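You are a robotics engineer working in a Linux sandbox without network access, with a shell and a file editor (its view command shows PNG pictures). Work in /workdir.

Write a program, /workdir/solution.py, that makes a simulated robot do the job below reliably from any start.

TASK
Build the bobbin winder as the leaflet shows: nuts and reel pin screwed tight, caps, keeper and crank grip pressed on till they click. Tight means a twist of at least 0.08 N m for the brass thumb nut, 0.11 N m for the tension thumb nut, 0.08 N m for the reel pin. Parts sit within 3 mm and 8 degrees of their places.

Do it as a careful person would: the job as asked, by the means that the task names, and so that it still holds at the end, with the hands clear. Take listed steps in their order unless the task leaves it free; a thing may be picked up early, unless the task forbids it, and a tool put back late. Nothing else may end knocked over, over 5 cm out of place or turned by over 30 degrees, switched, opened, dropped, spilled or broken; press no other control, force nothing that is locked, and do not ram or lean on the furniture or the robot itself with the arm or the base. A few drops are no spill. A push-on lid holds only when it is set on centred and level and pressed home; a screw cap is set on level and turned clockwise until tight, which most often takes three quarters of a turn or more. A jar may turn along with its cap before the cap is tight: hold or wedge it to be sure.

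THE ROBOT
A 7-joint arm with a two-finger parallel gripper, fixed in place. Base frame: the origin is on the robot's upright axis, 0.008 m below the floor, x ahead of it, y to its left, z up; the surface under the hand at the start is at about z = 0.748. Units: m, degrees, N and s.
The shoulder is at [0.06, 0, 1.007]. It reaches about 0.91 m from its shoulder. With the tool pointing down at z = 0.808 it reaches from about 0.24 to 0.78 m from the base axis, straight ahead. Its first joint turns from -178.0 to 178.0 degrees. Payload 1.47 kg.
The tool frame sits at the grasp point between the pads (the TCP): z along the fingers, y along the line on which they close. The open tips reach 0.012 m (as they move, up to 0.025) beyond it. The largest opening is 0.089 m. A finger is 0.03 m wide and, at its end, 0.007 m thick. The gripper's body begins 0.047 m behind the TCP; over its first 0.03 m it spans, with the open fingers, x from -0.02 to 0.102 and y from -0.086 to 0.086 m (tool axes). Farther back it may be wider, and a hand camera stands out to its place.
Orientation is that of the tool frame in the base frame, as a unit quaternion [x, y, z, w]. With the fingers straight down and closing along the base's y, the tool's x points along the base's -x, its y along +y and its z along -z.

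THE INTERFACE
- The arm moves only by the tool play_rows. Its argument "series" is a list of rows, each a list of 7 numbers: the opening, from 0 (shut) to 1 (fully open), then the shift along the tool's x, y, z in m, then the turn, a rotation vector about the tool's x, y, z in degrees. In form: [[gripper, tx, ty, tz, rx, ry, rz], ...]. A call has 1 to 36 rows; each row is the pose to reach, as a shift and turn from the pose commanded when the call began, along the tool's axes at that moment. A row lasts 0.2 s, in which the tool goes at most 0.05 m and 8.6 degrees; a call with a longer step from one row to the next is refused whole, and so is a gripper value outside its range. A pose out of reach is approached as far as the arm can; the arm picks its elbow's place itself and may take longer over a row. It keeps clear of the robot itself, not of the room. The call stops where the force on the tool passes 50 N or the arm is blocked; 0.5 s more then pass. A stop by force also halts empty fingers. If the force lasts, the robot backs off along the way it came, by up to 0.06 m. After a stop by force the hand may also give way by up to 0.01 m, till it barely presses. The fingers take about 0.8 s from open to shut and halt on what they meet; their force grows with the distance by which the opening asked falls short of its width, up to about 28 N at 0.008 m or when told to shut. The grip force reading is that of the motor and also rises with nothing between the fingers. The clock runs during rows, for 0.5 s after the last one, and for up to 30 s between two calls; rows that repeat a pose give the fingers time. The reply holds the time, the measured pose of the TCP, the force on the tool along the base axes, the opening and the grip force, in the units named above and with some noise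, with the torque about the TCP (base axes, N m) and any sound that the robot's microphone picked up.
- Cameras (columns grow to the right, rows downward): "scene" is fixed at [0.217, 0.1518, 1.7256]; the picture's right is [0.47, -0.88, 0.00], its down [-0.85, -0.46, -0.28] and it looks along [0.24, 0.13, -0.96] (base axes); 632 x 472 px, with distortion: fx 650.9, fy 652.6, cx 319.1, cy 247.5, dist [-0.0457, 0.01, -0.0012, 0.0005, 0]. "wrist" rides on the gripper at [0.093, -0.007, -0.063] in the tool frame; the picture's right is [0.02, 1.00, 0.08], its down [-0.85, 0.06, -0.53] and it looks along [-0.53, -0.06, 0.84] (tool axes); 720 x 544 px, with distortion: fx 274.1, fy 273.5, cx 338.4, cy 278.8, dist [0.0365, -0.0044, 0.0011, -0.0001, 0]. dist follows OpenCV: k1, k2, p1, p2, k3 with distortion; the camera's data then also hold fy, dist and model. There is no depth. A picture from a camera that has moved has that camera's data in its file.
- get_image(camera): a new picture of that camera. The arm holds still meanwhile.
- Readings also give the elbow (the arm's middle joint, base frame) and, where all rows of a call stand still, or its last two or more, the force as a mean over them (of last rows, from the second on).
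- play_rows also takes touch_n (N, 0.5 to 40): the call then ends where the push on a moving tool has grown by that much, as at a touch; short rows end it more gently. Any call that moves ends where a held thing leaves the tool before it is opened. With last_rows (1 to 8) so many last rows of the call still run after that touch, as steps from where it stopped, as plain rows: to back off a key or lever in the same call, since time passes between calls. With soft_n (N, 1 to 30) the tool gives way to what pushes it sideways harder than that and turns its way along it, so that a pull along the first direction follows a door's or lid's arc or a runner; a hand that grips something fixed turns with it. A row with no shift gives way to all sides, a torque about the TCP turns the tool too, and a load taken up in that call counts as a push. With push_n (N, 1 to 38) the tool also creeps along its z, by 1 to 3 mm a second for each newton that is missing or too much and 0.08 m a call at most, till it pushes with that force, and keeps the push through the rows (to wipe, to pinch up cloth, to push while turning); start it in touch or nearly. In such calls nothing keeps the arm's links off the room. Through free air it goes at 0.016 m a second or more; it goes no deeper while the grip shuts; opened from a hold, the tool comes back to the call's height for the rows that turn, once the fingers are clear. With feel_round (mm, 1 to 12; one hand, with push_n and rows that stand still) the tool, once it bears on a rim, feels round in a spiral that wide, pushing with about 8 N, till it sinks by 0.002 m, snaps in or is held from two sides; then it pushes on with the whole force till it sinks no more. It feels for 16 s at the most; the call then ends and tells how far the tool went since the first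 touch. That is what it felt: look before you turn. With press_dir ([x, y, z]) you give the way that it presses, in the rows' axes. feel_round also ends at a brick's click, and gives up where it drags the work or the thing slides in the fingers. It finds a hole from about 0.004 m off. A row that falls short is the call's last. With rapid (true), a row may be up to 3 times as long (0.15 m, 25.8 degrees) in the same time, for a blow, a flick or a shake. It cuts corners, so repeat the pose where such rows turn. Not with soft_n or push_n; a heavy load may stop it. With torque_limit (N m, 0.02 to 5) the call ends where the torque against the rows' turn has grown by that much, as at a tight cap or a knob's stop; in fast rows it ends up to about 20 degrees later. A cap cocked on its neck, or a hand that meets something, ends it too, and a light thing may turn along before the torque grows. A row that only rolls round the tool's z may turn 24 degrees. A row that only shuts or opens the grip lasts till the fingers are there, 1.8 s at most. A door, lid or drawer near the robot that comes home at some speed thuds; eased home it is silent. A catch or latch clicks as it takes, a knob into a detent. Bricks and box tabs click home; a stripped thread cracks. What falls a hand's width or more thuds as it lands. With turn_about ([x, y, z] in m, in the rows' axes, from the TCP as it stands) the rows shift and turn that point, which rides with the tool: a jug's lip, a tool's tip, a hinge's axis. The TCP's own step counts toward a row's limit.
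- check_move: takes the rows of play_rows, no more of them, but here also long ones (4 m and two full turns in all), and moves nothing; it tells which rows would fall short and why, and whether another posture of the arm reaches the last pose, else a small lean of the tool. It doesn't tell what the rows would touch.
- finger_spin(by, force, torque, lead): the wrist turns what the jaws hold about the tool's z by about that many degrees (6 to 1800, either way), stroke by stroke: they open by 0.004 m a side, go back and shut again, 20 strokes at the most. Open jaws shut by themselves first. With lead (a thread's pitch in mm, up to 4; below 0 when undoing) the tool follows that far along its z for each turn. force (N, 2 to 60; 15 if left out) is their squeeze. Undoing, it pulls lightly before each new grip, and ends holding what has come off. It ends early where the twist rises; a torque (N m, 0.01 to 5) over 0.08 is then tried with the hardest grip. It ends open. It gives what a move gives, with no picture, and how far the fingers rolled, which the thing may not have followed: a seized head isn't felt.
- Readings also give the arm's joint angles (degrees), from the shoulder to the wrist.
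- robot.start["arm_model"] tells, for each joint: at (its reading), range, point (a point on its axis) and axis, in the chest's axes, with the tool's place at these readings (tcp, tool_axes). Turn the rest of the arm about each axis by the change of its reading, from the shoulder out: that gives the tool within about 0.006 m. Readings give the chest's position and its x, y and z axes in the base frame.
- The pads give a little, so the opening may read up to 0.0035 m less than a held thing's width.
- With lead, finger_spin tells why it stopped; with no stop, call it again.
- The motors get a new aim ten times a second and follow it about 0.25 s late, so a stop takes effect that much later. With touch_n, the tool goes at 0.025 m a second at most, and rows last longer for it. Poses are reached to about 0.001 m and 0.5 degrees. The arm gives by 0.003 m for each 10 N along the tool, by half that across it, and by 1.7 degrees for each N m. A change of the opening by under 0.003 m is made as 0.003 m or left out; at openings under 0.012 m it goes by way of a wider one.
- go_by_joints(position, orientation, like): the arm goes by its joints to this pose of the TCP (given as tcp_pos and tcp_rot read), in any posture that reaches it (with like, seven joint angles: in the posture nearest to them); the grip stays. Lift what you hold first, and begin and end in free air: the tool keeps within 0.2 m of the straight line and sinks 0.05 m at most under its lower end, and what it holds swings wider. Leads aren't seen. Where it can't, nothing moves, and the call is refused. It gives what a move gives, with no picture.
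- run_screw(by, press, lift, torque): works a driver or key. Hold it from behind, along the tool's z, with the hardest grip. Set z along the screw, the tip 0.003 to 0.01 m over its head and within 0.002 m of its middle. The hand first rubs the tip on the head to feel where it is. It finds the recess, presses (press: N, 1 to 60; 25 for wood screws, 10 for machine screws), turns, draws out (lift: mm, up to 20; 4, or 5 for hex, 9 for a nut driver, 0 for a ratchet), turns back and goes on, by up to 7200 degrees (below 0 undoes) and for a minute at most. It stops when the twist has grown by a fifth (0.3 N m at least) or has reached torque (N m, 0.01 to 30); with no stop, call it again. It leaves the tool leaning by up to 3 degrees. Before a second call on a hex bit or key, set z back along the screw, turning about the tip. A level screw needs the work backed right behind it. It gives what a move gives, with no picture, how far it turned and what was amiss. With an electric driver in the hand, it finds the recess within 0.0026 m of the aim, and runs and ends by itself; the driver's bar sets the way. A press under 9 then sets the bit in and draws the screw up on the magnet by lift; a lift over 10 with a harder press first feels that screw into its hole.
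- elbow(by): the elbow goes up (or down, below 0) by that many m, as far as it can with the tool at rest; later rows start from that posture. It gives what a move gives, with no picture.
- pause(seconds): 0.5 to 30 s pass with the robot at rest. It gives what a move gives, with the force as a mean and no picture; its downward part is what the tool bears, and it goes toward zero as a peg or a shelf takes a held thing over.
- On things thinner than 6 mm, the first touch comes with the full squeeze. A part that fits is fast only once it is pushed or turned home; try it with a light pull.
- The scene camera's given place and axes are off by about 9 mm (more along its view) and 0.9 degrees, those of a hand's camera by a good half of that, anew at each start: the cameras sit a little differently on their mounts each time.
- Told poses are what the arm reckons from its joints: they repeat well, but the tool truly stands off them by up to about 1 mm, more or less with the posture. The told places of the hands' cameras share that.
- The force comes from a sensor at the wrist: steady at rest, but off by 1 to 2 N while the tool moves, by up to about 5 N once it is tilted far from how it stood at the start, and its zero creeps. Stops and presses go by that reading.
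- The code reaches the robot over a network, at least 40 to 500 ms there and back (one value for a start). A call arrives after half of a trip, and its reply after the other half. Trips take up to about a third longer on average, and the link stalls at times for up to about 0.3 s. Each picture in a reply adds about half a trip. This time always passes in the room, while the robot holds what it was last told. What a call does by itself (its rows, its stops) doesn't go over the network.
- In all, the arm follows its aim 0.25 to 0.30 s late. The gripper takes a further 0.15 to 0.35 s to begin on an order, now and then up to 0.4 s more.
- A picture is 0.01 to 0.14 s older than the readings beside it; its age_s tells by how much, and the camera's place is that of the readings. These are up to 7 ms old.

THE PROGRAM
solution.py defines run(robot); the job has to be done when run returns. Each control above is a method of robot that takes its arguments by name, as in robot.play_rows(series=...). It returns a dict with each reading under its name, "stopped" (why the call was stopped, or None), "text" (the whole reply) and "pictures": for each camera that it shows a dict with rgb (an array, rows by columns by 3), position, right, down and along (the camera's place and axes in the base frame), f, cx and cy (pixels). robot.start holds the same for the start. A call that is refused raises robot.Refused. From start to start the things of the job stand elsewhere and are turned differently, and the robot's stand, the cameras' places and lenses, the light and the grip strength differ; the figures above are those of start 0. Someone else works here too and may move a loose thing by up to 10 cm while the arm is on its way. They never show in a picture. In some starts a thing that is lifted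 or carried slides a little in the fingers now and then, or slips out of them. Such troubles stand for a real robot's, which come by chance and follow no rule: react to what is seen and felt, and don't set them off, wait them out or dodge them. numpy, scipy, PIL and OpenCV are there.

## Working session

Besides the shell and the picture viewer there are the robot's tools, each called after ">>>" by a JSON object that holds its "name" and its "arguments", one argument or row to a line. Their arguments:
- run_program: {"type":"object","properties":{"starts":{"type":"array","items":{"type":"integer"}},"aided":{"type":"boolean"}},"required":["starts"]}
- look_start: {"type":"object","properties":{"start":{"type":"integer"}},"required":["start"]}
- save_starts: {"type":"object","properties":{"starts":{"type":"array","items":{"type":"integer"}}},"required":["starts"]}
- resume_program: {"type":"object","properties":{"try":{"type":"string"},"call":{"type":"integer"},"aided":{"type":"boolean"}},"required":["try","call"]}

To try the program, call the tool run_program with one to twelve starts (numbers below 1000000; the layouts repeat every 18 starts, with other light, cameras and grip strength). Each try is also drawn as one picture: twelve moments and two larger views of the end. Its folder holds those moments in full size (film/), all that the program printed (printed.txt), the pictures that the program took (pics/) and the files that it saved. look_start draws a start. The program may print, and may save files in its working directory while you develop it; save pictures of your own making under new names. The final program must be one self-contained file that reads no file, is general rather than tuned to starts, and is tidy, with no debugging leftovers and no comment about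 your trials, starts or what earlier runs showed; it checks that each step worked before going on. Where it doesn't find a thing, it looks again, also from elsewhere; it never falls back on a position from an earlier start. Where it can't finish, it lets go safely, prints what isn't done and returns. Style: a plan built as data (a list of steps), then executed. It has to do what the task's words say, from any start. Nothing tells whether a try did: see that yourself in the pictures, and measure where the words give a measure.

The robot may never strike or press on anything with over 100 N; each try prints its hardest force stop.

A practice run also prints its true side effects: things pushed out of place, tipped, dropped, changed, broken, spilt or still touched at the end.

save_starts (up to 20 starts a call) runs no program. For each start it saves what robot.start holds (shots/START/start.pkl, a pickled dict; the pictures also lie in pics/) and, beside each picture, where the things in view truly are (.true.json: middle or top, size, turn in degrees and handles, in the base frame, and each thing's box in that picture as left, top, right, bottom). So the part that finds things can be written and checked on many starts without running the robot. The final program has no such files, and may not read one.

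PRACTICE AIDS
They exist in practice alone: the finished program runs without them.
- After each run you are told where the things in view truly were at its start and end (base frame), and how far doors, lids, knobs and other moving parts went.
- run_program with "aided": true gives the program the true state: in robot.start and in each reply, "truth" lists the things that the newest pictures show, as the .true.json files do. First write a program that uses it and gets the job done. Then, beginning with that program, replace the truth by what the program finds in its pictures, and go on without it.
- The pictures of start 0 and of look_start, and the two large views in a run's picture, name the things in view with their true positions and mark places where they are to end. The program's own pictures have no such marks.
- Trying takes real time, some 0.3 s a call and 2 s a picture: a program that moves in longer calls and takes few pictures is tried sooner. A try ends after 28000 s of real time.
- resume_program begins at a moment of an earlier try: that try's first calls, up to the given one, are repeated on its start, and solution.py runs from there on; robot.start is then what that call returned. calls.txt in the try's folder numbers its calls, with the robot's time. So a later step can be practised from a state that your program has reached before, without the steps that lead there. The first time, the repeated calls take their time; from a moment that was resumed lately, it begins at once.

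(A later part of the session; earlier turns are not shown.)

View /workdir/v/a.png

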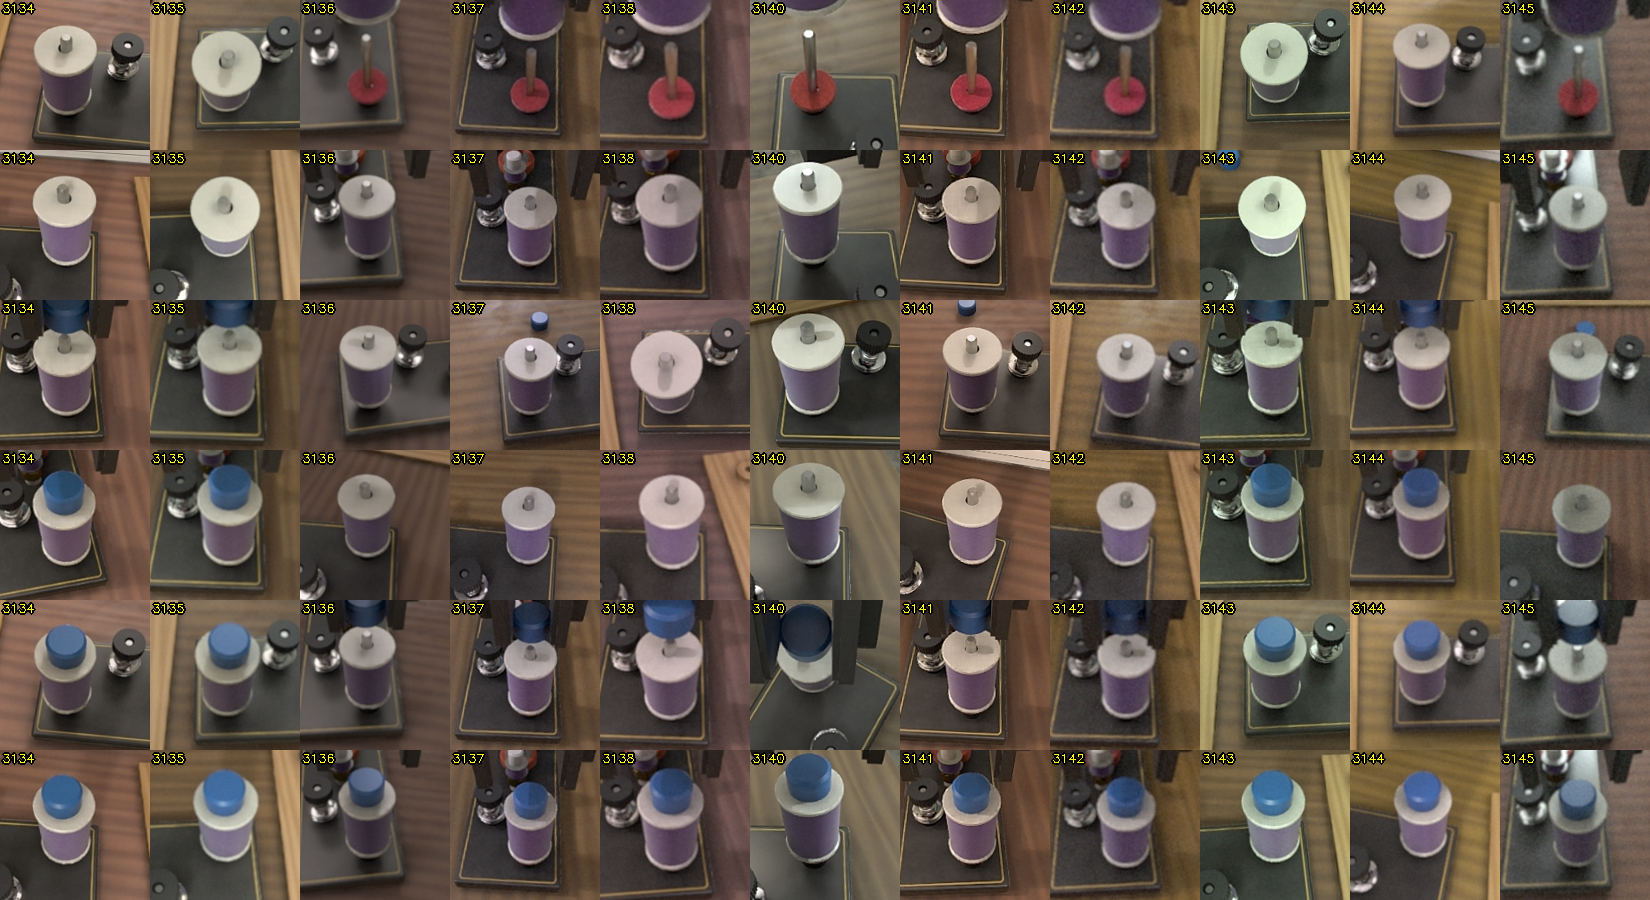

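View /workdir/runs/075_start3139/film.png

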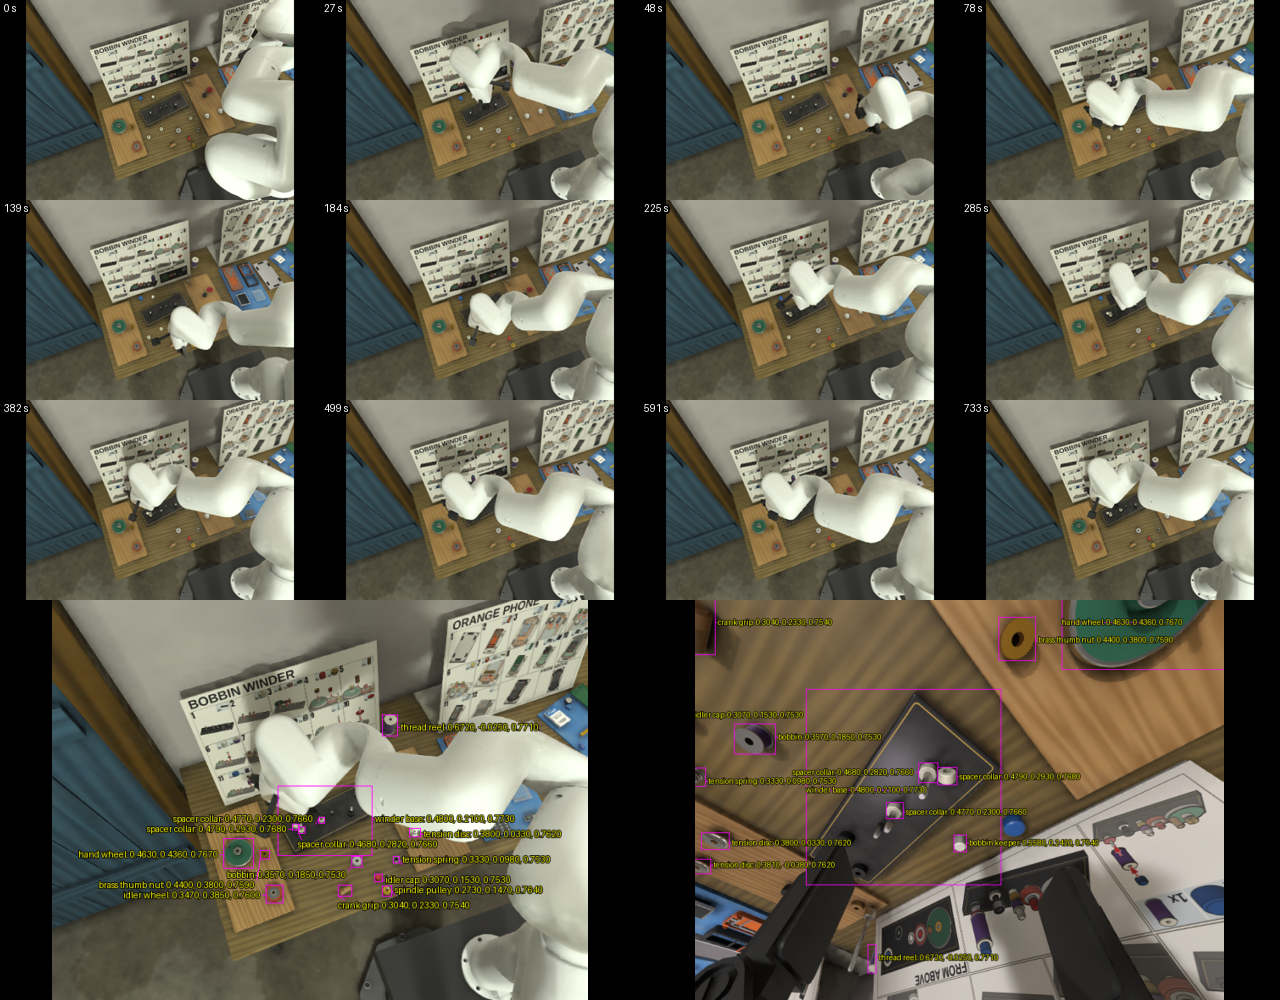

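```bash
cd /workdir && cat runs/075_start3139/printed.txt; cat runs/075_start3140/printed.txt; head -5 runs/075_start3140/calls.txt; grep -n -i "force\|50 N\|block" runs/075_start3140/calls.txt | head -20; ls runs/075_start3139/pics | tail -30
```

```text
spacer collar: the arm stopped short (stopped in row 10: the held thing left the tool; the commanded pose is now the measured one)
spacer collar: the hand can't get at the spacer collar
spacer collar: the hand can't get at the spacer collar
spacer collar: the hand can't get at the spacer collar
spacer collar: the hand can't get at the spacer collar
spacer collar: the hand can't get at the spacer collar
spacer collar: the hand can't get at the spacer collar
spacer collar: the hand can't get at the spacer collar
spacer collar: the hand can't get at the spacer collar
spacer collar: the hand can't get at the spacer collar
spacer collar: the hand can't get at the spacer collar
Stopped: the spacer collar could not be fitted. Not done: spacer collar, spindle pulley, hand wheel, idler wheel, brass thumb nut, idler cap, crank grip, bobbin, bobbin keeper, tension disc, tension disc, tension spring, tension thumb nut, reel pin, felt washer, thread reel, reel cap, the last look.
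brass thumb nut: tight at 0.25 N m
tension thumb nut: tight at 0.22 N m
reel pin: tight at 0.18 N m
The bobbin winder is built.
1 7.0 s go_by_joints
2 7.2 s get_image
3 10.3 s go_by_joints
4 10.5 s get_image
5 12.2 s go_by_joints
250_wrist.json
250_wrist.png
252_wrist.json
252_wrist.png
255_wrist.json
255_wrist.png
260_wrist.json
260_wrist.png
262_wrist.json
262_wrist.png
264_wrist.json
264_wrist.png
266_wrist.json
266_wrist.png
268_wrist.json
268_wrist.png
271_wrist.json
271_wrist.png
276_wrist.json
276_wrist.png
278_wrist.json
278_wrist.png
280_wrist.json
280_wrist.png
282_wrist.json
282_wrist.png
284_wrist.json
284_wrist.png
287_wrist.json
287_wrist.png
```

```bash
cd /workdir && cat t93.py; cat t74.py; cat fake.py; cat src/l_job.py
```

```text
from fake import *
import fake
d=pickle.load(open('runs/072_start3127/shots.pkl','rb')); w=d['states'][0]
j=Dry(w); b=j.bench
for g in b.loose:
    t=time.time(); P=way_to_drag(b.space(g),g)
    if not P: print(g.name,None,time.time()-t); continue
    p,R=P[0]; print(g.name,np.round(heading_and_pitch(R)),'way',round(bearing(P[-1][0]-p)),(p+lowest_tip(R)-g.middle)*1e3,'%.1fs'%(time.time()-t))
from dev import *
def bench_of(run):
    vs=clean_views(run,0,80); nf=sum(abs(v.tcp[2]-1.05)<.015 for v in vs); cv=vs[nf-1:nf+6]; toward=round(bearing(cv[0].tcp)/20)*20
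    middle=0.5*level(toward)+(ROUGH_TABLE+.01)*UP
    base=spot_base(cv[0],middle,(.45,.55),range(0,180,3),(.92,1,1.08),70)
    base,mount,ag=calibrate(cv,base._replace(top=np.r_[base.top[:2],middle[2]])); lf=find_leaflet(cv,base)
    b=Bench(None); b.mount,b.white=mount,paper_colour(cv,lf); b.stands+=[lf]+find_neighbours(cv,lf)
    for v in vs: v.correct(mount); v.white=b.white; v.screens=b.stands
    b.base=b.right_way_round(cv[1:],base); b.views=vs[nf+6:nf+20]; b.all=vs[nf+6:]; b.follow_base(b.views)
    return b
if __name__=='__main__':
    b=bench_of('067_start3999'); plan=b.plan(b.stands[0].place(-0.11, 0), (0.27, 0.40)); b.boards=find_boards(plan)
    K=np.array([674,288,743])*MM; print(b.white,b.base,b.stands[0],b.stands[0].distance(K),b.stands[0].distance(np.r_[K[:2],b.base.table]),b.stands[0].local(K))
    for s in b.sightings(plan,['bobbin keeper'],14): print(round(s.score,2),s.body.middle*1e3,round(s.body.tilt))
"""planning-only harness: python3 fake.py LAYOUT..."""
from dev import *
START=pickle.load(open('/workdir/shots/0/start.pkl','rb'))
class Fake:
    class Refused(Exception): pass
    def __init__(s,verbose=False): s.start=START; s.chain=Chain(START); s.p=np.array(START['tcp_pos']); s.R=Rot.from_quat(START['tcp_rot']).as_matrix(); s.w=FULL_WIDTH; s.rows=0; s.verbose=verbose
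    def reply(s):
        q,_=s.chain.inverse(s.p,s.R)
        return dict(tcp_pos=s.p,tcp_rot=Rot.from_matrix(s.R).as_quat(),ft_force=[0,0,0],wrist_torque=[0,0,0],gripper_width=s.w,**{'joint angles':q[0]})
    def play_rows(s,series,**k):
        r=np.array(series[-1]); s.rows+=len(series)+4; s.p=s.p+s.R@r[1:4]; s.R=s.R@Rot.from_rotvec(r[4:],degrees=True).as_matrix(); s.w=r[0]*FULL_WIDTH; return s.reply()
    def elbow(s,by): return s.reply()
    def say(s,*a):
        if s.verbose: print('   #',*a)
class Dry(Job):
    def __init__(s,w,verbose=False):
        Job.__init__(s,Fake(verbose)); b=s.bench; s.notes=[]
        b.base=Base(*w['base']); b.stands=[Stand(*t) for t in w['stands']]; b.boards=[Board(*t) for t in w['boards']]; b.loose=[Body(*t) for t in w['loose']]
        b.look=lambda: None; b.crank_heading=lambda views,wheel: w.get('crank',40.)
        b.built=list(w.get('built',[])); b.pedestals=[Body(*t) for t in w.get('pedestals',[]) if len(t)>3]
        r=s.arm.robot; r.p=b.on_table(-.2,0)+HIGH*UP; r.R=facing(b.stands[0].heading+60); s.arm.note(r.reply())
    def locate(s,name):
        bodies=[b for b in s.bench.loose if b.name==name]
        if not bodies: raise Trouble('lost')
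        return min(bodies,key=lambda body: body.tilt + apart(body.foot, s.bench.base.top))
    def check_hold(s): pass
    def shift_on_table(s,body): return np.zeros(3)
    def grips(s,body): s.arm.grip(grip_width(body)); return True
    def take(s,body,grasp):
        p=heading_and_pitch(grasp.pose[1])[1]
        if abs(p)>1 or body.tilt: s.notes.append('%s t%.0f p%.0f'%(body.name.split()[-1],body.tilt,p))
        Job.take(s,body,grasp)
    def set_down(s,pose,body): Job.set_down(s,pose,body); s.bench.loose.append(body); s.bench.missing.remove(body.name); s.notes.append('>%.0f'%body.tilt)
    def drag(s,body):
        P=way_to_drag(s.bench.space(body),body)
        if not P: raise Trouble('no drag')
        s.reach((P[0][0]+.015*UP,P[0][1]),0); s.notes.append('DRAG')
        s.bench.loose=[o for o in s.bench.loose if o is not body]; new=body.posed(body.middle+P[-1][0]-P[0][0]); h=new.hull()
        s.bench.loose.append(new.posed(new.middle-(h[:,2]-s.bench.ground(h,0)).min()*UP))
    def dry(s,step):
        h=s.fetch(step); pose=s.pose_on_post(step,s.hold,h); R=pose[1]
        s.travel(s.bench.space(),(s.target(step,step.entry+14+leeway(s.hold)).foot-R@s.hold.foot,R)); s.arm.move(*pose)
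        s.let_go_on_post(step); s.bench.built.append((step.part,s.local(step,step.seat)))
        if step.part=='hand wheel': s.bench.built.append(("crank pin", POSTS["wheel post"] + CRANK_THROW * level(0) + 17.7 * UP))
def test(w,tag):
    j=Dry(w); t=time.time(); bad=0
    for step in STEPS:
        try: j.dry(step)
        except Trouble as e:
            import traceback; bad+=1
            j.notes.append('**FAIL %s: %s @%s'%(step.part,e,'/'.join(f.name for f in traceback.extract_tb(e.__traceback__)[2:-1]))); j.hold=None
            r=j.arm.robot; b=j.bench; r.p=b.on_table(-.2,0)+HIGH*UP; r.R=facing(b.stands[0].heading+60); j.arm.note(r.reply())
    print(tag,'%.0fs'%(time.time()-t),j.arm.robot.rows,' '.join(j.notes),flush=True); return bad
def world(i): return pickle.load(open(f'/workdir/worlds/{i}.pkl','rb'))
if __name__=='__main__':
    for i in sys.argv[1:]: test(world(int(i)),i)


# ---- Carrying out the steps ----

# How far a thread leads in one turn, in mm.
LEAD = 0.9
# How often a step is tried.
TRIES = 10
# How far aside the table is looked over in one try after another, since one thing may hide another.
SIDESTEPS = (0.0, 0.0, 0.055, -0.055)
# Where the reel is tried in turn, round the spot at which its pin is thought to be.
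PROBES = sorted(lattice(range(-3, 4), range(-3, 4), [0]), key=np.linalg.norm)


class Job:
    """Carries out the steps."""

    def __init__(self, robot):
        self.arm = Arm(robot)
        self.bench = Bench(self.arm)
        self.hold = None  # The part between the fingers, in the tool's frame.
        self.crank = 0.0  # The crank's heading on the base.
        self.base_moved = False
        self.setbacks = 0  # How often the present step has failed.
        self.sought = None  # The loose part that the hand is going for.
        self.last_seen = None  # Where to look first if the step's part is lost.
        self.near_post = False  # Whether the step's part may be on its post already.
        self.doubted = False  # Whether the last look before a grasp missed the part.
        self.used = []  # The tool's axes in the grasps that this step has used.
        self.remedies = 0  # How often parts have been taken off to be fitted anew.
        self.flaws = set()  # What could not be set right.

    def prepare(self):
        """Finds the base, the leaflet and the parts."""
        self.bench.find_base()
        self.bench.feel_plate()
        self.stand_back()
        self.bench.missing = [step.part for step in STEPS] + ["pin holder"]
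        self.bench.search()

    def local(self, step, height):
        """A point on the axis of the step's post, in nominal mm on the base."""
        if step.post == "crank pin":
            return POSTS["wheel post"] + CRANK_THROW * level(self.crank) + height * UP
        return POSTS[step.post] + height * UP

    def target(self, step, height=None):
        """The step's part on its post, at that height or on its seat."""
        base = self.bench.base
        return Body(step.part, base.place(self.local(step, step.seat if height is None else height)), UP, base.scale)

    def travel(self, space, pose):
        """Goes to a pose, low over the table if a part is held and over everything if not."""
        self.arm.lift_elbow()
        if self.hold:
            self.arm.follow(space.route(pose, 0.0, room_for(self.hold)))
        else:
            self.arm.follow(space.route(pose, space.table + HIGH * (apart(pose[0], self.arm.tcp) > 0.03)))

    def unwind(self):
        """Sets the arm right, by its joints, if it has wound itself up."""
        arm, space = self.arm, self.bench.space()
        if arm.wound:
            poses = between(arm.pose, (np.r_[arm.tcp[:2], space.table + 0.25], arm.tool), 0.012)
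            room = space.clearance(*map(np.array, zip(*poses)), finger_boxes(arm.width))
            arm.play(leading(poses, room > min(room[0], 0.02) - MM))
            for q in space.way_to_unwind():
                arm.take_posture(q)

    def go_up(self):
        """Lifts the empty hand over all the parts."""
        self.arm.rise(self.bench.base.table + HIGH)
        self.unwind()

    def reach(self, pose, opening):
        """Sets the empty fingers to an opening, high above everything, and goes to a pose."""
        self.go_up()
        self.arm.grip(opening)
        self.travel(self.bench.space(), pose)

    def stand_back(self):
        """Lifts the empty hand clear of everything and opens it, so that the camera sees between the fingers."""
        arm, space = self.arm, self.bench.space()
        self.go_up()
        inward, heading = (self.bench.base.top - arm.tcp) * [1, 1, 0], heading_and_pitch(arm.tool)[0]
        poses = [arm.pose] + [(np.r_[(arm.tcp + share * inward)[:2], space.table + HIGH], facing(heading + swing))
                              for share in (0.25, 0.5, 0.75, 1) for swing in (0, 40, -40, 90, -90)]
        first = space.allows(poses, finger_boxes(FULL_WIDTH), 0.008).argmax()
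        if first:
            self.travel(space, poses[first])
        arm.grip(FULL_WIDTH)

    def locate(self, name):
        """The handiest loose part of that name. A lost one is sought where it was last seen, then all over the table."""
        bench = self.bench
        for near, afresh in [(self.last_seen, False)] * (self.last_seen is not None) + [(None, False), (None, True)]:
            if any(body.name == name for body in bench.loose) and (name not in bench.missing or near is None):
                break
            self.stand_back()
            bench.search(near, afresh, SIDESTEPS[self.setbacks % len(SIDESTEPS)])
        self.last_seen = None
        bodies = [body for body in bench.loose if body.name == name]
        if not bodies:
            bench.in_vain, self.near_post = [], bool(self.used)
            raise Trouble(f"the {name} was not found")
        self.sought = min(bodies, key=lambda body: body.tilt + apart(body.foot, bench.base.top))
        self.last_seen = self.sought.middle
        return self.sought

    def grips(self, body):
        return abs(self.arm.width - grip_width(body) + 0.5 * MM) < 2.5 * MM

    def seize(self, body, p, R):
        """Slides the fingers round a part till they are in that pose, and shuts them on it."""
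        arm = self.arm
        arm.creep(p - 0.010 * R[:, 2], R, step=0.003)
        if arm.stopped or not arm.creep(p, R) and np.linalg.norm(p - arm.tcp) > 1.5 * MM:
            raise Trouble(f"the fingers met something on their way to the {body.name}")
        hold, opening = squared(body.within(*arm.pose)), arm.opening
        if body.hull()[:, 2].max() < self.bench.ground(body.middle) + 0.005:
            arm.creep(p - 0.003 * UP, R, 2, MM)  # Round a flat part the finger tips have to touch down.
        arm.grip(0)
        if not self.grips(body):
            arm.grip(opening)
            raise Trouble(f"the fingers did not close on the {body.name}")
        self.hold = hold

    def shift_on_table(self, body):
        """How far a part stands from where it was thought to. One that doesn't show in the hand's shade is sought once more."""
        view = self.bench.look()
        view.shade = 0.7
        score, seen = slide([view], body, NUDGES)
        shift = fit_body([view], seen, np.eye(3)[:2] * MM).foot - body.foot
        self.doubted = score < 0.1 and not self.doubted
        if self.doubted:
            raise Trouble(f"the {body.name} is no longer where it was")
        return shift * ramp(np.linalg.norm(shift), -0.5 * MM, 1.5 * MM) * (score > 0.1)

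    def ways_to_take(self, body, tilt=0):
        """Grasps of a part, the best first, but those like one that has been used already last."""
        ways = itertools.islice(grasps(self.bench.space(body), body, tilt), 60)
        if not self.used:
            return ways
        return sorted(ways, key=lambda grasp: sum(np.linalg.norm(grasp.pose[1] - R) < 0.5 for R in self.used))

    def take(self, body, grasp):
        """Looks at the part once more, and picks it up."""
        arm, bench = self.arm, self.bench
        self.used.append(grasp.pose[1])
        self.reach(hover(grasp), grip_width(body) + grasp.slack)
        bench.lose(body)
        shift = self.shift_on_table(body)
        self.seize(body.posed(body.middle + shift), grasp.pose[0] + shift, grasp.pose[1])
        self.near_post, self.sought, bench.in_vain = False, None, []
        if body.name in HOLDERS and not self.setbacks:
            bench.pedestals.append(Body("pin holder", np.r_[body.foot[:2], bench.ground(body.foot) + MM], UP, body.scale))
        arm.rise(arm.tcp[2] + LIFT)
        self.check_hold()

    def check_hold(self):
        if not self.grips(self.hold):
            raise Trouble(f"the {self.hold.name} slipped from the fingers")

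    def resting_place(self, hold, tilt, near, ignored=None):
        """A pose in which to set a held part down with that tilt, and how it will then lie; None if there is none."""
        space, fingers = self.bench.space(ignored), fingers_round(hold)
        exact, pitch = pitch_for(hold, tilt), best_pitch(hold, tilt)
        if not can_rest(hold, tilt):
            return None
        pale = hold.name == "crank grip" and not tilt
        for spot in self.bench.free_spots(near, hold.height / 2 if tilt else hold.radius, pale):
            poses = []
            for heading in range(0, 360, 20):
                R = facing(heading, pitch)
                turned = hold.moved(0, R)
                poses.append((spot - np.r_[turned.middle[:2], turned.hull()[:, 2].min()], R))
            fine = space.allows(poses, fingers, 0.005) & space.allows([(p + LIFT * UP, R) for p, R in poses], fingers)
            poses = list(itertools.compress(poses, fine))
            while poses:
                pose = space.pick_of(poses, fingers)
                if self.hold and not space.route((pose[0] + LIFT * UP, pose[1]), 0.0, room_for(hold)):
                    break
                axis = UP if tilt == 0 else facing(heading_and_pitch(pose[1])[0], exact) @ hold.axis
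                body = hold.posed(spot + (hold.height / 2 if tilt == 0 else hold.radius) * UP, axis)
                if tilt == 0 or next(grasps(space, body), None):
                    return pose, body
                poses = [other for other in poses if other is not pose]
        return None

    def set_down(self, pose, body):
        """Lowers the held part in that pose till it touches, and lets go."""
        arm, (p, R) = self.arm, pose
        self.travel(self.bench.space(), (p + LIFT * UP, R))
        arm.creep(p - LIFT * UP, R, 3)
        arm.grip(grip_width(body) + SLACK)
        self.hold, self.last_seen = None, body.middle
        arm.rise(arm.tcp[2] + body.height + 0.015)
< truncated lines 276-405 >
...pose).foot, self.target(step).foot) > (3.5 + self.setbacks / 3) * MM:
                raise Trouble(f"the {step.part} slid off its post")
            goal = np.r_[arm.tcp[:2], goal[2]]
        if self.above_seat(step) > threaded:
            raise Trouble(f"the {step.part} did not go onto its post")

    def run_down(self, step):
        """Probes for the pin with the held reel. Once that runs free, it goes down in one stroke, not to rattle the pin."""
        arm = self.arm
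        R = facing(heading_and_pitch(arm.tool)[0], pitch_for(self.hold))
        heights = step.entry + 4, step.entry - 5.5, step.seat + 8
        for shift in PROBES:
            over, started, down = (self.target(step, height).foot - R @ self.hold.foot + shift for height in heights)
            arm.creep(over, R)
            self.check_hold()
            rest = arm.force
            if arm.creep(started, R) and arm.tcp[2] < started[2] + 1.2 * MM and np.linalg.norm(arm.force - rest) < 2.2:
                if not arm.move(down, R, 0.05):
                    raise Trouble(f"the {step.part} caught on its pin")
                return
            arm.move(over, R)
        raise Trouble(f"the {step.part} did not go onto its pin")

    def let_go_on_post(self, step):
        """Opens the fingers a little and lifts them off the post."""
        target = self.target(step)
        if self.hold:
            self.arm.move(self.arm.tcp + 1.5 * MM * UP)
        self.arm.grip(grip_width(target) + 0.007)
        self.hold, self.last_seen = None, target.foot
        top = max(self.target(step, step.entry).foot[2], target.foot[2] + target.height + 0.004)
        self.arm.rise(top + tip_reach(self.arm.width) + 0.014)

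    def press(self, step):
        """Presses a cap with the shut finger tips till it clicks."""
        arm, target, space = self.arm, self.target(step), self.bench.space()
        home = target.foot + (target.height + tip_reach(0)) * UP
        pose = space.pick_of([(home, facing(heading)) for heading in range(0, 360, 10)], finger_boxes(0))
        if not pose:
            raise Trouble(f"the hand can't get onto the {step.part}")
        arm.grip(0)
        self.travel(space, (home + 0.016 * UP, pose[1]))
        arm.creep(home - 0.003 * UP, pose[1], 4)
        rest = arm.force
        for _ in range(20):
            push, off = arm.force - rest, arm.tcp - home
            if arm.clicks and push[2] > 12 or np.linalg.norm(push) > 42 or off[2] < -0.004:
                break
            centring, deeper = (0.2 * MM * push - off) * [1, 1, 0], 0.004 if push[2] < 25 else 0.002
            if not arm.move(arm.tcp + centring - deeper * UP, step=0.002):
                break
        arm.rise(home[2] + 0.018)
        arm.grip(grip_width(target) + SLACK)
        if not arm.clicks:
            raise Trouble(f"the {step.part} did not click")

    def turned(self, step, angles):
        """The hand's poses as it turns clockwise about the step's post and follows the thread down."""
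        axis, (p, R) = self.target(step).foot, self.arm.pose
        if apart(p, axis) < 2 * MM:
            axis = p
        return [(axis + turn(UP, -angle) @ (p - axis) - LEAD * MM * angle / 360 * UP, turn(UP, -angle) @ R) for angle in angles]

    def stroke_on(self, part, depth):
        """The heading from which fingers that cover this much (mm) of a part can turn it furthest: its length and pose."""
        centre = part.at(part.band[2] - depth) + tip_reach(grip_width(part)) * UP
        headings = heading_and_pitch(self.arm.tool)[0] + np.arange(185, -186, -5)
        fine = self.bench.space().allows([(centre, facing(way)) for way in headings], fingers_round(part, 0.005), 0.0015)
        runs = np.cumprod([np.r_[fine[k:], np.zeros(k)] for k in range(34)], 0).sum(0)
        first = np.argmax(runs - np.abs(np.arange(len(runs)) - 4) / 100)
        return 5.0 * (runs[first] - 1), (centre, facing(headings[first]))

    def start_thread(self, step):
        """Turns the held part onto its thread under a light push, till it resists a pull."""
        arm, fingers = self.arm, fingers_round(self.hold, 0.005)
        for _ in range(3):
            poses = self.turned(step, np.arange(0, 121 if abs(pitch_for(self.hold)) < 5 else 46, 5))
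            poses = leading(poses, self.bench.space().allows(poses, fingers, 0.0)) or poses[:1]
            pull = arm.bear_down(poses, 5, 5, torque_limit=0.12)
            self.check_hold()
            if pull > 1.5:
                return arm.move(arm.tcp - GIVE * pull * UP)
            arm.follow([(p + 0.004 * UP, R) for p, R in poses[::-1]])
            self.lower(step)
            arm.feel_round(4)
        raise Trouble(f"the {step.part} did not take on its thread")

    def twist(self, step, stroke):
        """Grips the part and turns it by up to that stroke; gives how far it went, and its twist if that is safely tight."""
        arm = self.arm
        rest, zero, before = arm.force, arm.torque[2], heading_and_pitch(arm.tool)[0]
        arm.grip(0)
        if not self.grips(self.target(step)):
            raise Trouble(f"the {step.part} was lost while it was turned")
        centring = 0.2 * MM * (arm.force - rest) * [1, 1, 0] * (apart(arm.force, rest) > 2)
        angles = np.linspace(0, stroke, int(stroke / 8) + 2)[1:]
        arm.play([(p + centring, R) for p, R in self.turned(step, angles)], torque_limit=0.08)
        done, firm = wrap(before - heading_and_pitch(arm.tool)[0] - 90) + 90, 0
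        easy = 0 if arm.stopped or arm.torque[2] - zero > 0.04 else 3
        while easy < (12 if firm else 3):
            twist = arm.torque[2] - zero
            easy, firm = (0 if twist > 0.04 else easy + 1), firm + (twist > 1.4 * step.twist)
            if twist > 1.9 * step.twist or firm > 7 and twist > 1.4 * step.twist:
                return done, twist
            if done > stroke - 2:
                break
            arm.play(self.turned(step, (1.5, 3)))
            done += 3
        return done, None

    def screw(self, step):
        """Turns a part down its thread, stroke by stroke, till it is tight; gives the degrees that took."""
        self.start_thread(step)
        rise, total, unloaded = np.clip(self.above_seat(step), 0, 5.7), 0.0, []
        _, low, high = BANDS[step.part]
        self.hold = None
        while total < 4500:
            part = self.target(step, step.seat + rise)
            self.arm.grip(grip_width(part) + 0.005)
            unloaded.append(self.arm.force[2])
            stroke, pose = max((self.stroke_on(part, depth) for depth in (high - low, 4.5)), key=lambda option: option[0])
            if stroke < 20:
                raise Trouble(f"there is no room to turn the {step.part}")
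            self.roll_to(pose, part)
            too_low = self.arm.force[2] > min(unloaded) + 3
            done, tight = self.twist(step, stroke)
            rise, total = max(rise - LEAD * done / 360, 0) + 1.5 * too_low, total + max(done, 20)
            if tight:
                print(f"{step.part}: tight at {tight:.2f} N m")
                return total
        raise Trouble(f"the {step.part} did not get tight")

    def roll_to(self, pose, part):
        """Rolls the open fingers round a part to a pose, rising over whatever is in the way."""
        arm, space, (p, R) = self.arm, self.bench.space(), pose
        arm.lift_elbow()
        rolls = space.postures(np.array([p, arm.tcp]), np.array([R, arm.tool]))[0][:, 6]
        swings = [turn(UP, angle) @ R for angle in np.linspace(rolls[0] - rolls[1], 0, 24)]
        for rise in np.arange(0, 0.03, 0.003) + max(arm.tcp[2] - p[2] - MM, 0):
            path = [(p + rise * UP, S) for S in swings]
            if abs(heading_and_pitch(arm.tool)[1]) < 5 and space.allows(path, fingers_round(part, 0.005), 0.0008)[1:].all():
                return arm.follow([path[0], path[12], path[-1], pose])
        self.travel(self.bench.space(added=[part]), pose)

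    def height_on_post(self, step, views, least=0.16):
        """How far (mm) above its seat the pictures show the part; None if they don't show it on its post."""
        part, rises = self.target(step), np.arange(-1, step.entry - step.seat + 1, 0.5)
        others = [body for body in self.bench.assembly() if body.name != part.name or not np.allclose(body.foot, part.foot)]
        views = [view.past(others) for view in views]
        scores = agreement(views, part, lattice([0], [0], rises)) * np.where(rises < 1.6, 1.5, 1.0)
        return rises[scores.argmax()] if scores.max() > least else None

    def remedy(self, step):
        """Looks at the soft part under the step's part; gives the steps that put it back, if it has been thrown off."""
        under, views = STEPS[STEPS.index(step) - 1], self.views_of_post(step)
        part, soft = self.target(step), self.target(under)
        seated, sunk = agreement(views, part, np.array([0 * UP, soft.foot - part.foot]))
        if sunk > seated and self.remedies < 3:
            print(f"{step.part}: the {under.part} is no longer under it")
            self.remedies += 1
            self.bench.unbuild(under.part)
            return [step._replace(finish="off"), under, step]
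        views = [view.past([part]) for view in views]
        askew = [soft.posed(soft.middle + 0.010 * level(angle)) for angle in range(0, 360, 20)]
        if sunk > seated or max(slide(views, body, NUDGES).score for body in askew) > 0.25:
            self.flaws.add(f"the {under.part} is off its seat")
        return []

    def take_off(self, step):
        """One try at taking a part off its post, if it is still there, and at finding it on the table."""
        self.bench.unbuild(step.part)
        self.near_post = self.take_on_post(step, 0)
        self.free_hand(step)
        self.locate(step.part)
        return []

    def take_on_post(self, step, rise):
        """Takes hold of the step's part if it is on its post, about so far above its seat; tells whether it is."""
        arm, part = self.arm, self.target(step, step.seat + (rise if rise and rise > 2 else 0))
        reach = tip_reach(grip_width(part)) + max(part.band[1], 0) * MM
        pose = self.pose_on_post(step, part._replace(foot=reach * UP, axis=-UP))
        if pose:
            self.reach((pose[0] + ((step.entry - step.seat + 16) * MM + part.height) * UP, pose[1]), grip_width(part) + 0.007)
            try:
                self.seize(part, part.foot + reach * UP, pose[1])
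            except Trouble:
                arm.rise(self.bench.base.table + HIGH)
        return self.hold is not None

    def attempt(self, step):
        """One try at a step, from wherever its part now is to the look that shows it on its seat; gives any remedy."""
        arm, bench = self.arm, self.bench
        if self.base_moved:
            self.stand_back()
            bench.find_base_again()
            self.base_moved = False
        retaken = self.near_post and self.take_on_post(step, self.height_on_post(step, self.views_of_post(step)))
        if not retaken:
            if step.post == "crank pin":
                self.note_crank(self.views_of_post(step))
            self.bring(step, self.fetch(step))
            arm.clicks = 0
        self.near_post = True
        if step.part == "thread reel" and not retaken:
            self.run_down(step)
        self.lower(step)
        home = self.screw(step) > 1400 if step.finish == "screw" else self.above_seat(step) < 2 or step.finish == "press"
        self.let_go_on_post(step)
        if step.finish == "press":
            self.press(step)
        if step.post == "crank pin":
            self.set_crank(step)
        views = [bench.look()]
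        rise = self.height_on_post(step, views)
        if not (home and (retaken or rise is not None and rise <= 2)):
            views = self.views_of_post(step)
            rise = self.height_on_post(step, views, 0.16 if home or step.finish == "screw" else 0.28)
            if rise is None or rise > 2:
                raise Trouble(f"the {step.part} is not seen on its seat")
        if step.part in ("hand wheel", "idler wheel"):
            self.note_crank([view.past([self.target(step)]) for view in (self.views_of_post(step) if retaken else views)])
        remedy = self.remedy(step) if step.part == "thread reel" else []
        bench.missing.remove(step.part)
        bench.built.append((step.part, self.local(step, step.seat)))
        return remedy

    def free_hand(self, step):
        """Leaves whatever the hand holds on its post or sets it down, and lifts the hand clear."""
        arm = self.arm
        if self.hold and arm.holds:
            if not self.grips(self.hold):  # It has slid down, and hangs by a thinner piece.
                self.hold = self.hold.moved(0.8 * LIFT * -UP @ arm.tool, np.eye(3))
                arm.rise(arm.tcp[2] + LIFT)
            clear = (step.entry - step.seat + 14 - self.above_seat(step)) * MM * self.near_post
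            if clear <= 0 or arm.creep(arm.tcp + clear * UP, touch=4):
                self.unwind()
                rest = self.resting_place(self.hold, 0, arm.tcp) or self.resting_place(self.hold, 90, arm.tcp)
                self.near_post = False
                if rest:
                    self.set_down(*rest)
                else:
                    arm.creep(np.r_[arm.tcp[:2], self.bench.base.table], touch=3)
        if self.hold:
            self.hold, self.last_seen = None, arm.tcp
        if arm.holds:
            arm.grip(arm.width + 0.007)
        arm.rise(self.bench.base.table + HIGH)

    def do(self, step):
        """Tries a step till it has worked; gives the further steps that it calls for."""
        self.sought, self.last_seen, self.near_post, self.used, self.setbacks = None, None, False, [], 0
        while self.setbacks < TRIES:
            try:
                if self.sought:
                    self.bench.lose(self.sought)
                    self.bench.in_vain.append(self.sought.middle)
                    self.sought = None
                if self.setbacks:
                    self.free_hand(step)
                return self.take_off(step) if step.finish == "off" else self.attempt(step)
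            except MISHAPS as mishap:
                print(f"{step.part}: {mishap}")
                self.setbacks += 1
        raise Trouble(f"the {step.part} could not be fitted")

    def inspect(self):
        """Looks the finished winder over: the top part on every post has to be on its seat still."""
        views = []
        for step in {step.post: step for step in STEPS}.values():
            if not views or self.height_on_post(step, views) is None:
                views = self.views_of_post(step)
                if self.height_on_post(step, views) is None:
                    self.flaws.add(f"the {step.part} is no longer seen on its seat")

    def withdraw(self, step):
        """Lets go safely, and takes the hand clear of the work."""
        if self.bench.base:
            self.free_hand(step)
            self.stand_back()
```

```bash
cd /workdir && cat src/i_space.py; cat src/m_run.py
```

```text
# ---- Free space and ways through it ----

# Corners, behind and left of the middle of the leaflet's lower edge, beyond which the arm doesn't go.
WALLS = np.array([(0.146, -9.0), (0.096, 0.306), (0.030, 0.420)])
NO_BOXES = np.zeros((0, 2, 3))


def box_distances(points, boxes):
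    """For points (..., n, 3), the least distance of any of them from any box; below 0 inside one."""
    gaps = np.abs(points[..., None, :] - boxes.mean(1)) - (boxes[:, 1] - boxes[:, 0]) / 2
    return (np.linalg.norm(np.maximum(gaps, 0), axis=-1) + np.minimum(gaps.max(-1), 0)).min((-1, -2), initial=1.0)


def box_points(boxes, count):
    shares = np.array(list(itertools.product(np.linspace(0, 1, count), repeat=3)))
    return (boxes[:, :1] + shares * (boxes[:, 1:] - boxes[:, :1])).reshape(-1, 3)


def heading_and_pitch(R):
    heading = bearing(R[:, 1]) - 90
    return heading, np.degrees(np.arctan2(R[:, 2] @ level(heading), -R[2, 2]))


class Space:
    """Where the hand can go, given the leaflets, the table's height and points on the small things."""

    def __init__(self, arm, stands, table, ground, points):
        self.arm, self.stands, self.table, self.ground, self.points = arm, stands, table, ground, points
        self.housing = np.array([[[-0.040, -0.054, -0.150], [0.040, 0.054, -0.075]],
                                 [[-0.060, -0.032, -0.132], [0.000, 0.032, -0.080]],
                                 [[-0.048, -0.048, -0.240], [0.048, 0.048, -0.150]],
                                 [[0.000, -0.020, -0.175], [arm.camera[0] + 0.02, 0.020, arm.camera[2] - 0.02]],
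                                 arm.camera + [[-0.020, -0.024, -0.050], [0.034, 0.024, -0.012]],
                                 arm.camera + [[-0.022, -0.024, -0.012], [0.014, 0.024, 0.017]]])

    def from_tall_things(self, points):
        """How far points are from the leaflets, from the wall, and from whatever stands out from it past the table's end."""
        spot = ((points - self.stands[0].foot) @ turn(UP, self.stands[0].heading))[..., None, :2]
        walls = (WALLS - spot).max(-1).min(-1)
        return np.min([walls] + [stand.distance(points) for stand in self.stands], 0)

    def postures(self, p, R):
        """The arm's postures for these poses, and whether each is within reach and keeps the arm clear."""
        q, margin = self.arm.chain.inverse(p, R)
        joints = self.arm.chain.forward(q)[2][:, 3:]
        links = np.concatenate([joints, (joints[:, 1:] + joints[:, :-1]) / 2], 1)
        fine = (margin > 6) & (np.abs(q[:, 6]) < 162) & (links[..., 2].min(1) > self.table + 0.075)
        for back, least in ((0.13, 0.195), (0.25, 0.175)):
            fine &= apart(p - back * R[:, :, 2], self.arm.chain.points[0]) > least
        return q, fine & (self.from_tall_things(links).min(1) > 0.055)

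    def clearance(self, p, R, fingers, held=NO_BOXES):
        """For each pose, how far the hand stays from things; the bulk of the hand has to keep further off."""
        near, bulk = np.concatenate([fingers, held]), self.housing + [[-0.003], [0.003]]
        boxes = np.concatenate([near, bulk])
        outline = p[:, None] + box_points(boxes, 3) @ R.transpose(0, 2, 1)
        lowest = outline[:, -27 * len(bulk):]
        gaps = [(lowest[..., 2] - self.ground(lowest)).min(1), self.from_tall_things(outline).min(1)]
        low, high = outline.min(1) - 0.015, outline.max(1) + 0.015
        gaps.append([box_distances((self.points[((self.points > a) & (self.points < b)).all(1)] - at) @ axes, boxes)
                     for at, axes, a, b in zip(p, R, low, high)])
        return np.min(gaps, 0)

    def allows(self, poses, fingers, least=0.002):
        """Whether the hand can be in each of these poses."""
        p, R = (np.array(column) for column in zip(*poses))
        return self.postures(p, R)[1] & (self.clearance(p, R, fingers) > least)

    def pick_of(self, poses, fingers, costs=0.0, least=0.0008):
        """The roomiest and handiest of these poses, or None if the hand can be in none."""
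        p, R = (np.array(column) for column in zip(*poses))
        q, fine = self.postures(p, R)
        room = np.full(len(p), -1.0)
        room[fine] = self.clearance(p[fine], R[fine], fingers) if fine.any() else []
        costs = costs + self.awkwardness(q, room)
        return poses[np.where(room > least, costs, np.inf).argmin()] if room.max() > least else None

    def awkwardness(self, q, room):
        """A cost for little room, for a straight wrist, which may turn over, and for a long roll or one close to its end."""
        bend, roll = q[:, 5:].T
        return (4 * ramp(room, 0.008, 0) ** 2 + ramp(bend, 25, 0) + np.abs(roll - self.arm.joints[6]) / 400
                + ramp(np.abs(roll), 110, 170))

    def way_to_unwind(self):
        """Postures that lead the arm back to its usual one, high up and well clear of things; none if there is no room."""
        now, ahead, options = self.arm.joints, bearing(self.stands[0].foot), []
        chain, limits = self.arm.chain, self.arm.chain.limits + [20, -20]
        for reach, aside, swing in itertools.product((0.3, 0.4, 0.5), (-25, 0, 25), (60, 180, 300)):
            p = reach * level(ahead + aside) + (self.table + 0.33) * UP
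            goal = chain.inverse(p, facing(ahead + aside + swing))[0][0]
            for halfway in ((now + goal) / 2, np.r_[goal[:4], now[4:]]):
                way = np.linspace([now, halfway], [halfway, goal], 4, axis=1)[:, 1:].reshape(-1, 7).clip(*limits.T)
                places, axes = chain.forward(np.linspace([now, *way[:-1]], way, 5, axis=1)[:, 1:].reshape(-1, 7))[:2]
                room = np.minimum(self.clearance(places, axes, finger_boxes(self.arm.width)), places[:, 2] - self.table - 0.1)
                if (room > np.minimum(0.01 * np.arange(1, 25), 0.07)).all():
                    options.append((np.linalg.norm(places - 0.45 * level(ahead) - p[2] * UP, axis=1).max(), way))
        return min(options, key=lambda option: option[0])[1] if options else []

    def route(self, goal, lowest, held=NO_BOXES):
        """Waypoints to a pose; None if no way is free."""
        return Trip(self, goal, lowest, held).waypoints()


class Trip:
    """A way for the hand to a pose, by stations of x, y, z, heading and pitch. Away from its ends it keeps above a height."""

    def __init__(self, space, goal, lowest, held):
        self.space, self.lowest, self.boxes = space, lowest, (finger_boxes(space.arm.width), held)
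        self.ends = np.array([[*p, *heading_and_pitch(R)] for p, R in (space.arm.pose, goal)])
        outward = bearing(self.ends.T)
        self.ends[:, 3] = outward + (self.ends[:, 3] - outward) % 360
        self.room_at_ends = space.clearance(*self.poses(self.ends), *self.boxes)

    def poses(self, stations):
        return stations[:, :3], np.array([facing(*angles) for angles in stations[:, 3:]])

    def strides(self, a, b, length=0.016):
        return np.maximum(np.linalg.norm((a - b)[..., :3], axis=-1) / length, np.linalg.norm((a - b)[..., 3:], axis=-1) / 8)

    def stations(self, corners, length=0.016):
        legs = [np.linspace(a, b, int(self.strides(a, b, length)) + 2)[1:] for a, b in zip(corners, corners[1:])]
        return np.vstack([corners[0], *legs])

    def open_at(self, stations):
        """Whether the hand can pass each of these stations."""
        (p, R), from_ends = self.poses(stations), self.strides(stations[:, None], self.ends)
        q, fine = self.space.postures(p, R)
        fine[1:] &= np.abs(np.diff(q, axis=0)).max(1) < 45
        fine |= from_ends[:, 0] < 3 * (not fine[0])
        slopes = self.ends[:, 2] + 0.5 * np.maximum(apart(p[:, None], self.ends[:, :3]) - 0.03, 0)
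        fine &= p[:, 2] > np.minimum(slopes.min(1), max(self.lowest, self.ends[:, 2].min())) - MM
        least = (self.room_at_ends + MM * np.maximum(from_ends - 6, -1)).min(1).clip(max=0.009)
        return fine & (self.space.clearance(p, R, *self.boxes) > least)

    def is_open(self, corners):
        return self.open_at(self.stations(corners)).all()

    def over_the_top(self):
        """Corners of a way that goes up, across and down, as low as things allow; None if there is none."""
        for height in max(*self.ends[:, 2], self.lowest) + np.array([0, 0.02, 0.04, 0.07, 0.11]):
            corners = self.ends[[0, 0, 1, 1]]
            corners[1:3, 2] = height
            if self.is_open(corners):
                return list(corners)
        return None

    def round_about(self):
        """Corners of a way found by branching out from both ends at random till the branches meet; None if they don't."""
        chance, trees = np.random.default_rng(0), [[[end]] for end in self.ends]
        leaflet = self.space.stands[0]
        alongs = np.sort((self.ends[:, :3] - leaflet.foot) @ level(leaflet.heading + 90))
        for side, scope in zip([0, 1] * 200, np.linspace(0.02, 0.3, 400)):
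            right, left = np.clip(alongs + [-scope, scope], min(alongs[0] - 0.03, -0.26), max(alongs[1] + 0.03, 0.26))
            deep, along, rise, heading, pitch = chance.uniform((-0.31, right, 0, 40, -30), (-0.05, left, 0.6 * scope, 320, 10))
            place = leaflet.place(deep, along) + (0.08 + rise) * UP
            aim = np.array([*place, bearing(place) + heading, pitch])
            way = min(trees[side], key=lambda way: self.strides(way[-1], aim) * chance.uniform(1, 2))
            stations = self.stations([way[-1], np.where(chance.random(4)[[0, 0, 1, 2, 3]] < 0.6, aim, way[-1])])
            stations = leading(stations, self.open_at(stations))
            if len(stations) > 2:
                way = way + [stations[-2]]
                trees[side].append(way)
                other = min(trees[1 - side], key=lambda other: self.strides(other[-1], way[-1]))
                if self.is_open([way[-1], other[-1]]):
                    return self.shortened((other + way[::-1]) if side else (way + other[::-1]))
        return None

    def shortened(self, corners):
        """The way with its corners cut, working back from one end and then from the other."""
        for _ in range(4):
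            before, corners = list(self.stations(corners, 0.04)[:-1]), [corners[-1]]
            while before:
                k = next((k for k, station in enumerate(before) if self.is_open([station, corners[-1]])), -1)
                before, corners = before[:k], corners + [before[k]]
        return corners

    def waypoints(self):
        corners = self.over_the_top() or self.round_about()
        return corners and list(zip(*self.poses(self.stations(corners, 0.028))))


def run(robot):
    """Does the steps in their order, and tells what is left if one of them can't be done."""
    job, steps = Job(robot), list(STEPS)
    try:
        job.prepare()
        while steps:
            steps[:1] = job.do(steps[0])
        job.inspect()
        print(f"Not right: {'; '.join(sorted(job.flaws))}." if job.flaws else "The bobbin winder is built.")
    except MISHAPS as mishap:
        left = [step.part for step in steps if step.finish != "off"] + ["the last look"]
        print(f"Stopped: {'; '.join([str(mishap), *sorted(job.flaws)])}. Not done: {', '.join(left)}.")
    try:
        job.withdraw(steps[0] if steps else STEPS[-1])
    except MISHAPS as mishap:
        print(f"The hand could not be withdrawn: {mishap}.")
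```

View /workdir/runs/075_start3139/pics/284_wrist.png

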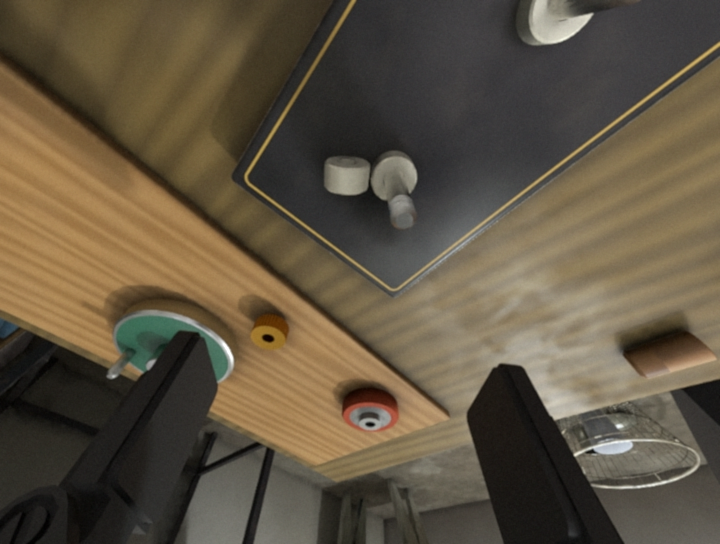

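```bash
cd /workdir && sed -n '/def set_down/,/def above_seat/p' src/l_job.py | head -130; sed -n '/^def finger_boxes/,/^class/p' src/h_arm.py; sed -n '/^def tip_reach/,/^def finger_boxes/p' src/h_arm.py
```

```text
    def set_down(self, pose, body):
        """Lowers the held part in that pose till it touches, and lets go."""
        arm, (p, R) = self.arm, pose
        self.travel(self.bench.space(), (p + LIFT * UP, R))
        arm.creep(p - LIFT * UP, R, 3)
        arm.grip(grip_width(body) + SLACK)
        self.hold, self.last_seen = None, body.middle
        arm.rise(arm.tcp[2] + body.height + 0.015)

    def rearrange(self, body):
        """Sets a part that can't go straight to its post down upright in the open, or at least lying handily."""
        for tilt in (0, 90) if body.tilt > 45 else (0,):
            tried = []
            for grasp in self.ways_to_take(body, tilt):
                if all(np.linalg.norm(grasp.hold.at(-15) - hold.at(-15)) > 2 * MM for hold in tried):
                    tried.append(grasp.hold)
                    rest = self.resting_place(grasp.hold, tilt, body.middle, body)
                    if rest:
                        self.take(body, grasp)
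                        return self.set_down(*rest)
        self.drag(body)

    def drag(self, body):
        """Moves a part that the fingers can't get round toward the open, with a level stroke of their shut tips."""
        arm, poses = self.arm, way_to_drag(self.bench.space(body), body)
        if not poses:
            raise Trouble(f"the hand can't get at the {body.name}")
        p, R = poses[0]
        self.reach((p + 0.015 * UP, R), 0)
        push = 0 if arm.creep(p - 0.004 * UP, R, 2.5, MM) else 3
        arm.play([(arm.tcp + further - p - push * GIVE * UP, R) for further, _ in poses], touch_n=10)
        self.bench.lose(body)

    def pose_on_post(self, step, hold, heading=None):
        """The pose in which the held part is on its seat; None if the hand can't be there."""
        space, foot, fingers = self.bench.space(), self.target(step).foot, fingers_round(hold, 0.007)
        along = self.bench.base.yaw + self.crank * (step.post == "crank pin")
        headings = along + np.arange(0, 360, 10) if heading is None else [heading]
        poses = [(foot - R @ hold.foot, R) for R in (facing(way, pitch_for(hold)) for way in headings)]
        above = (step.entry - step.seat + 16) * MM * UP
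        fine = space.allows(poses, fingers, 0.0) & space.allows([(p + above, R) for p, R in poses], fingers)
        costs = np.abs(np.sin(np.radians(np.subtract(headings, along))))
        if step.finish == "screw":
            costs = -np.cumprod([np.roll(fine, k) for k in range(16)], 0).sum(0) / 8
        return space.pick_of(list(itertools.compress(poses, fine)), fingers, costs[fine], 0.0) if fine.any() else None

    def fetch(self, step):
        """Gets the step's part into the hand so that it can go on its post; gives the hand's heading there, if that matters."""
        bench = self.bench
        for _ in range(5):
            body = self.locate(step.part)
            if body.tilt == 0:
                wheel = step.part == "hand wheel"
                swing = bench.base.yaw - bench.crank_heading(self.views_of_wheel(body), body) if wheel else None
                for grasp in self.ways_to_take(body):
                    heading = heading_and_pitch(grasp.pose[1])[0] + swing if wheel else None
                    if self.pose_on_post(step, grasp.hold, heading):
                        self.take(body, grasp)
                        return heading
            self.rearrange(body)
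        raise Trouble(f"the {step.part} could not be stood up")

    def views_of_wheel(self, wheel):
        return self.bench.views_round(wheel.at(15), 0.12, self.bench.stands[0].heading + np.array([-70, 70]))

    def views_of_post(self, step):
        """Views of the step's place from both sides of the base."""
        bench = self.bench
        self.stand_back()
        for _ in range(2):
            views = bench.views_round(self.target(step).middle, 0.12, bench.base.yaw + np.array([-90, 90]))
            if bench.follow_base(views):
                return views
            bench.find_base_again()
        raise Trouble("the base can't be made out")

    def note_crank(self, views, name="crank pin"):
        """Sees which way the crank points."""
        bench = self.bench
        others = [body for body in bench.assembly() if body.name != "crank pin"]
        wheel = next(self.target(step) for step in STEPS if step.part == "hand wheel")
        self.crank = wrap(bench.crank_heading([view.past(others) for view in views], wheel, name) - bench.base.yaw)
        pin = POSTS["wheel post"] + CRANK_THROW * level(self.crank) + 17.7 * UP
        bench.built = [entry for entry in bench.built if entry[0] != "crank pin"] + [("crank pin", pin)]

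    def set_crank(self, step):
        """Turns the crank by its grip till it points at the idler, as on the leaflet."""
        for tries_left in (3, 2, 1, 0):
            self.note_crank(self.views_of_post(step), step.part)
            if abs(self.crank) < (3 if tries_left else 7):
                return
            if tries_left and self.take_on_post(step, 0):
                axis, (p, R) = self.bench.base.place(POSTS["wheel post"]), self.arm.pose
                swings = [turn(UP, angle) for angle in np.linspace(0, -self.crank, int(abs(self.crank) / 5) + 2)[1:]]
                self.arm.play([(axis + swing @ (p - axis), swing @ R) for swing in swings], touch_n=6)
                self.let_go_on_post(step)
        self.flaws.add("the crank does not point at the idler")

    def above_seat(self, step):
```

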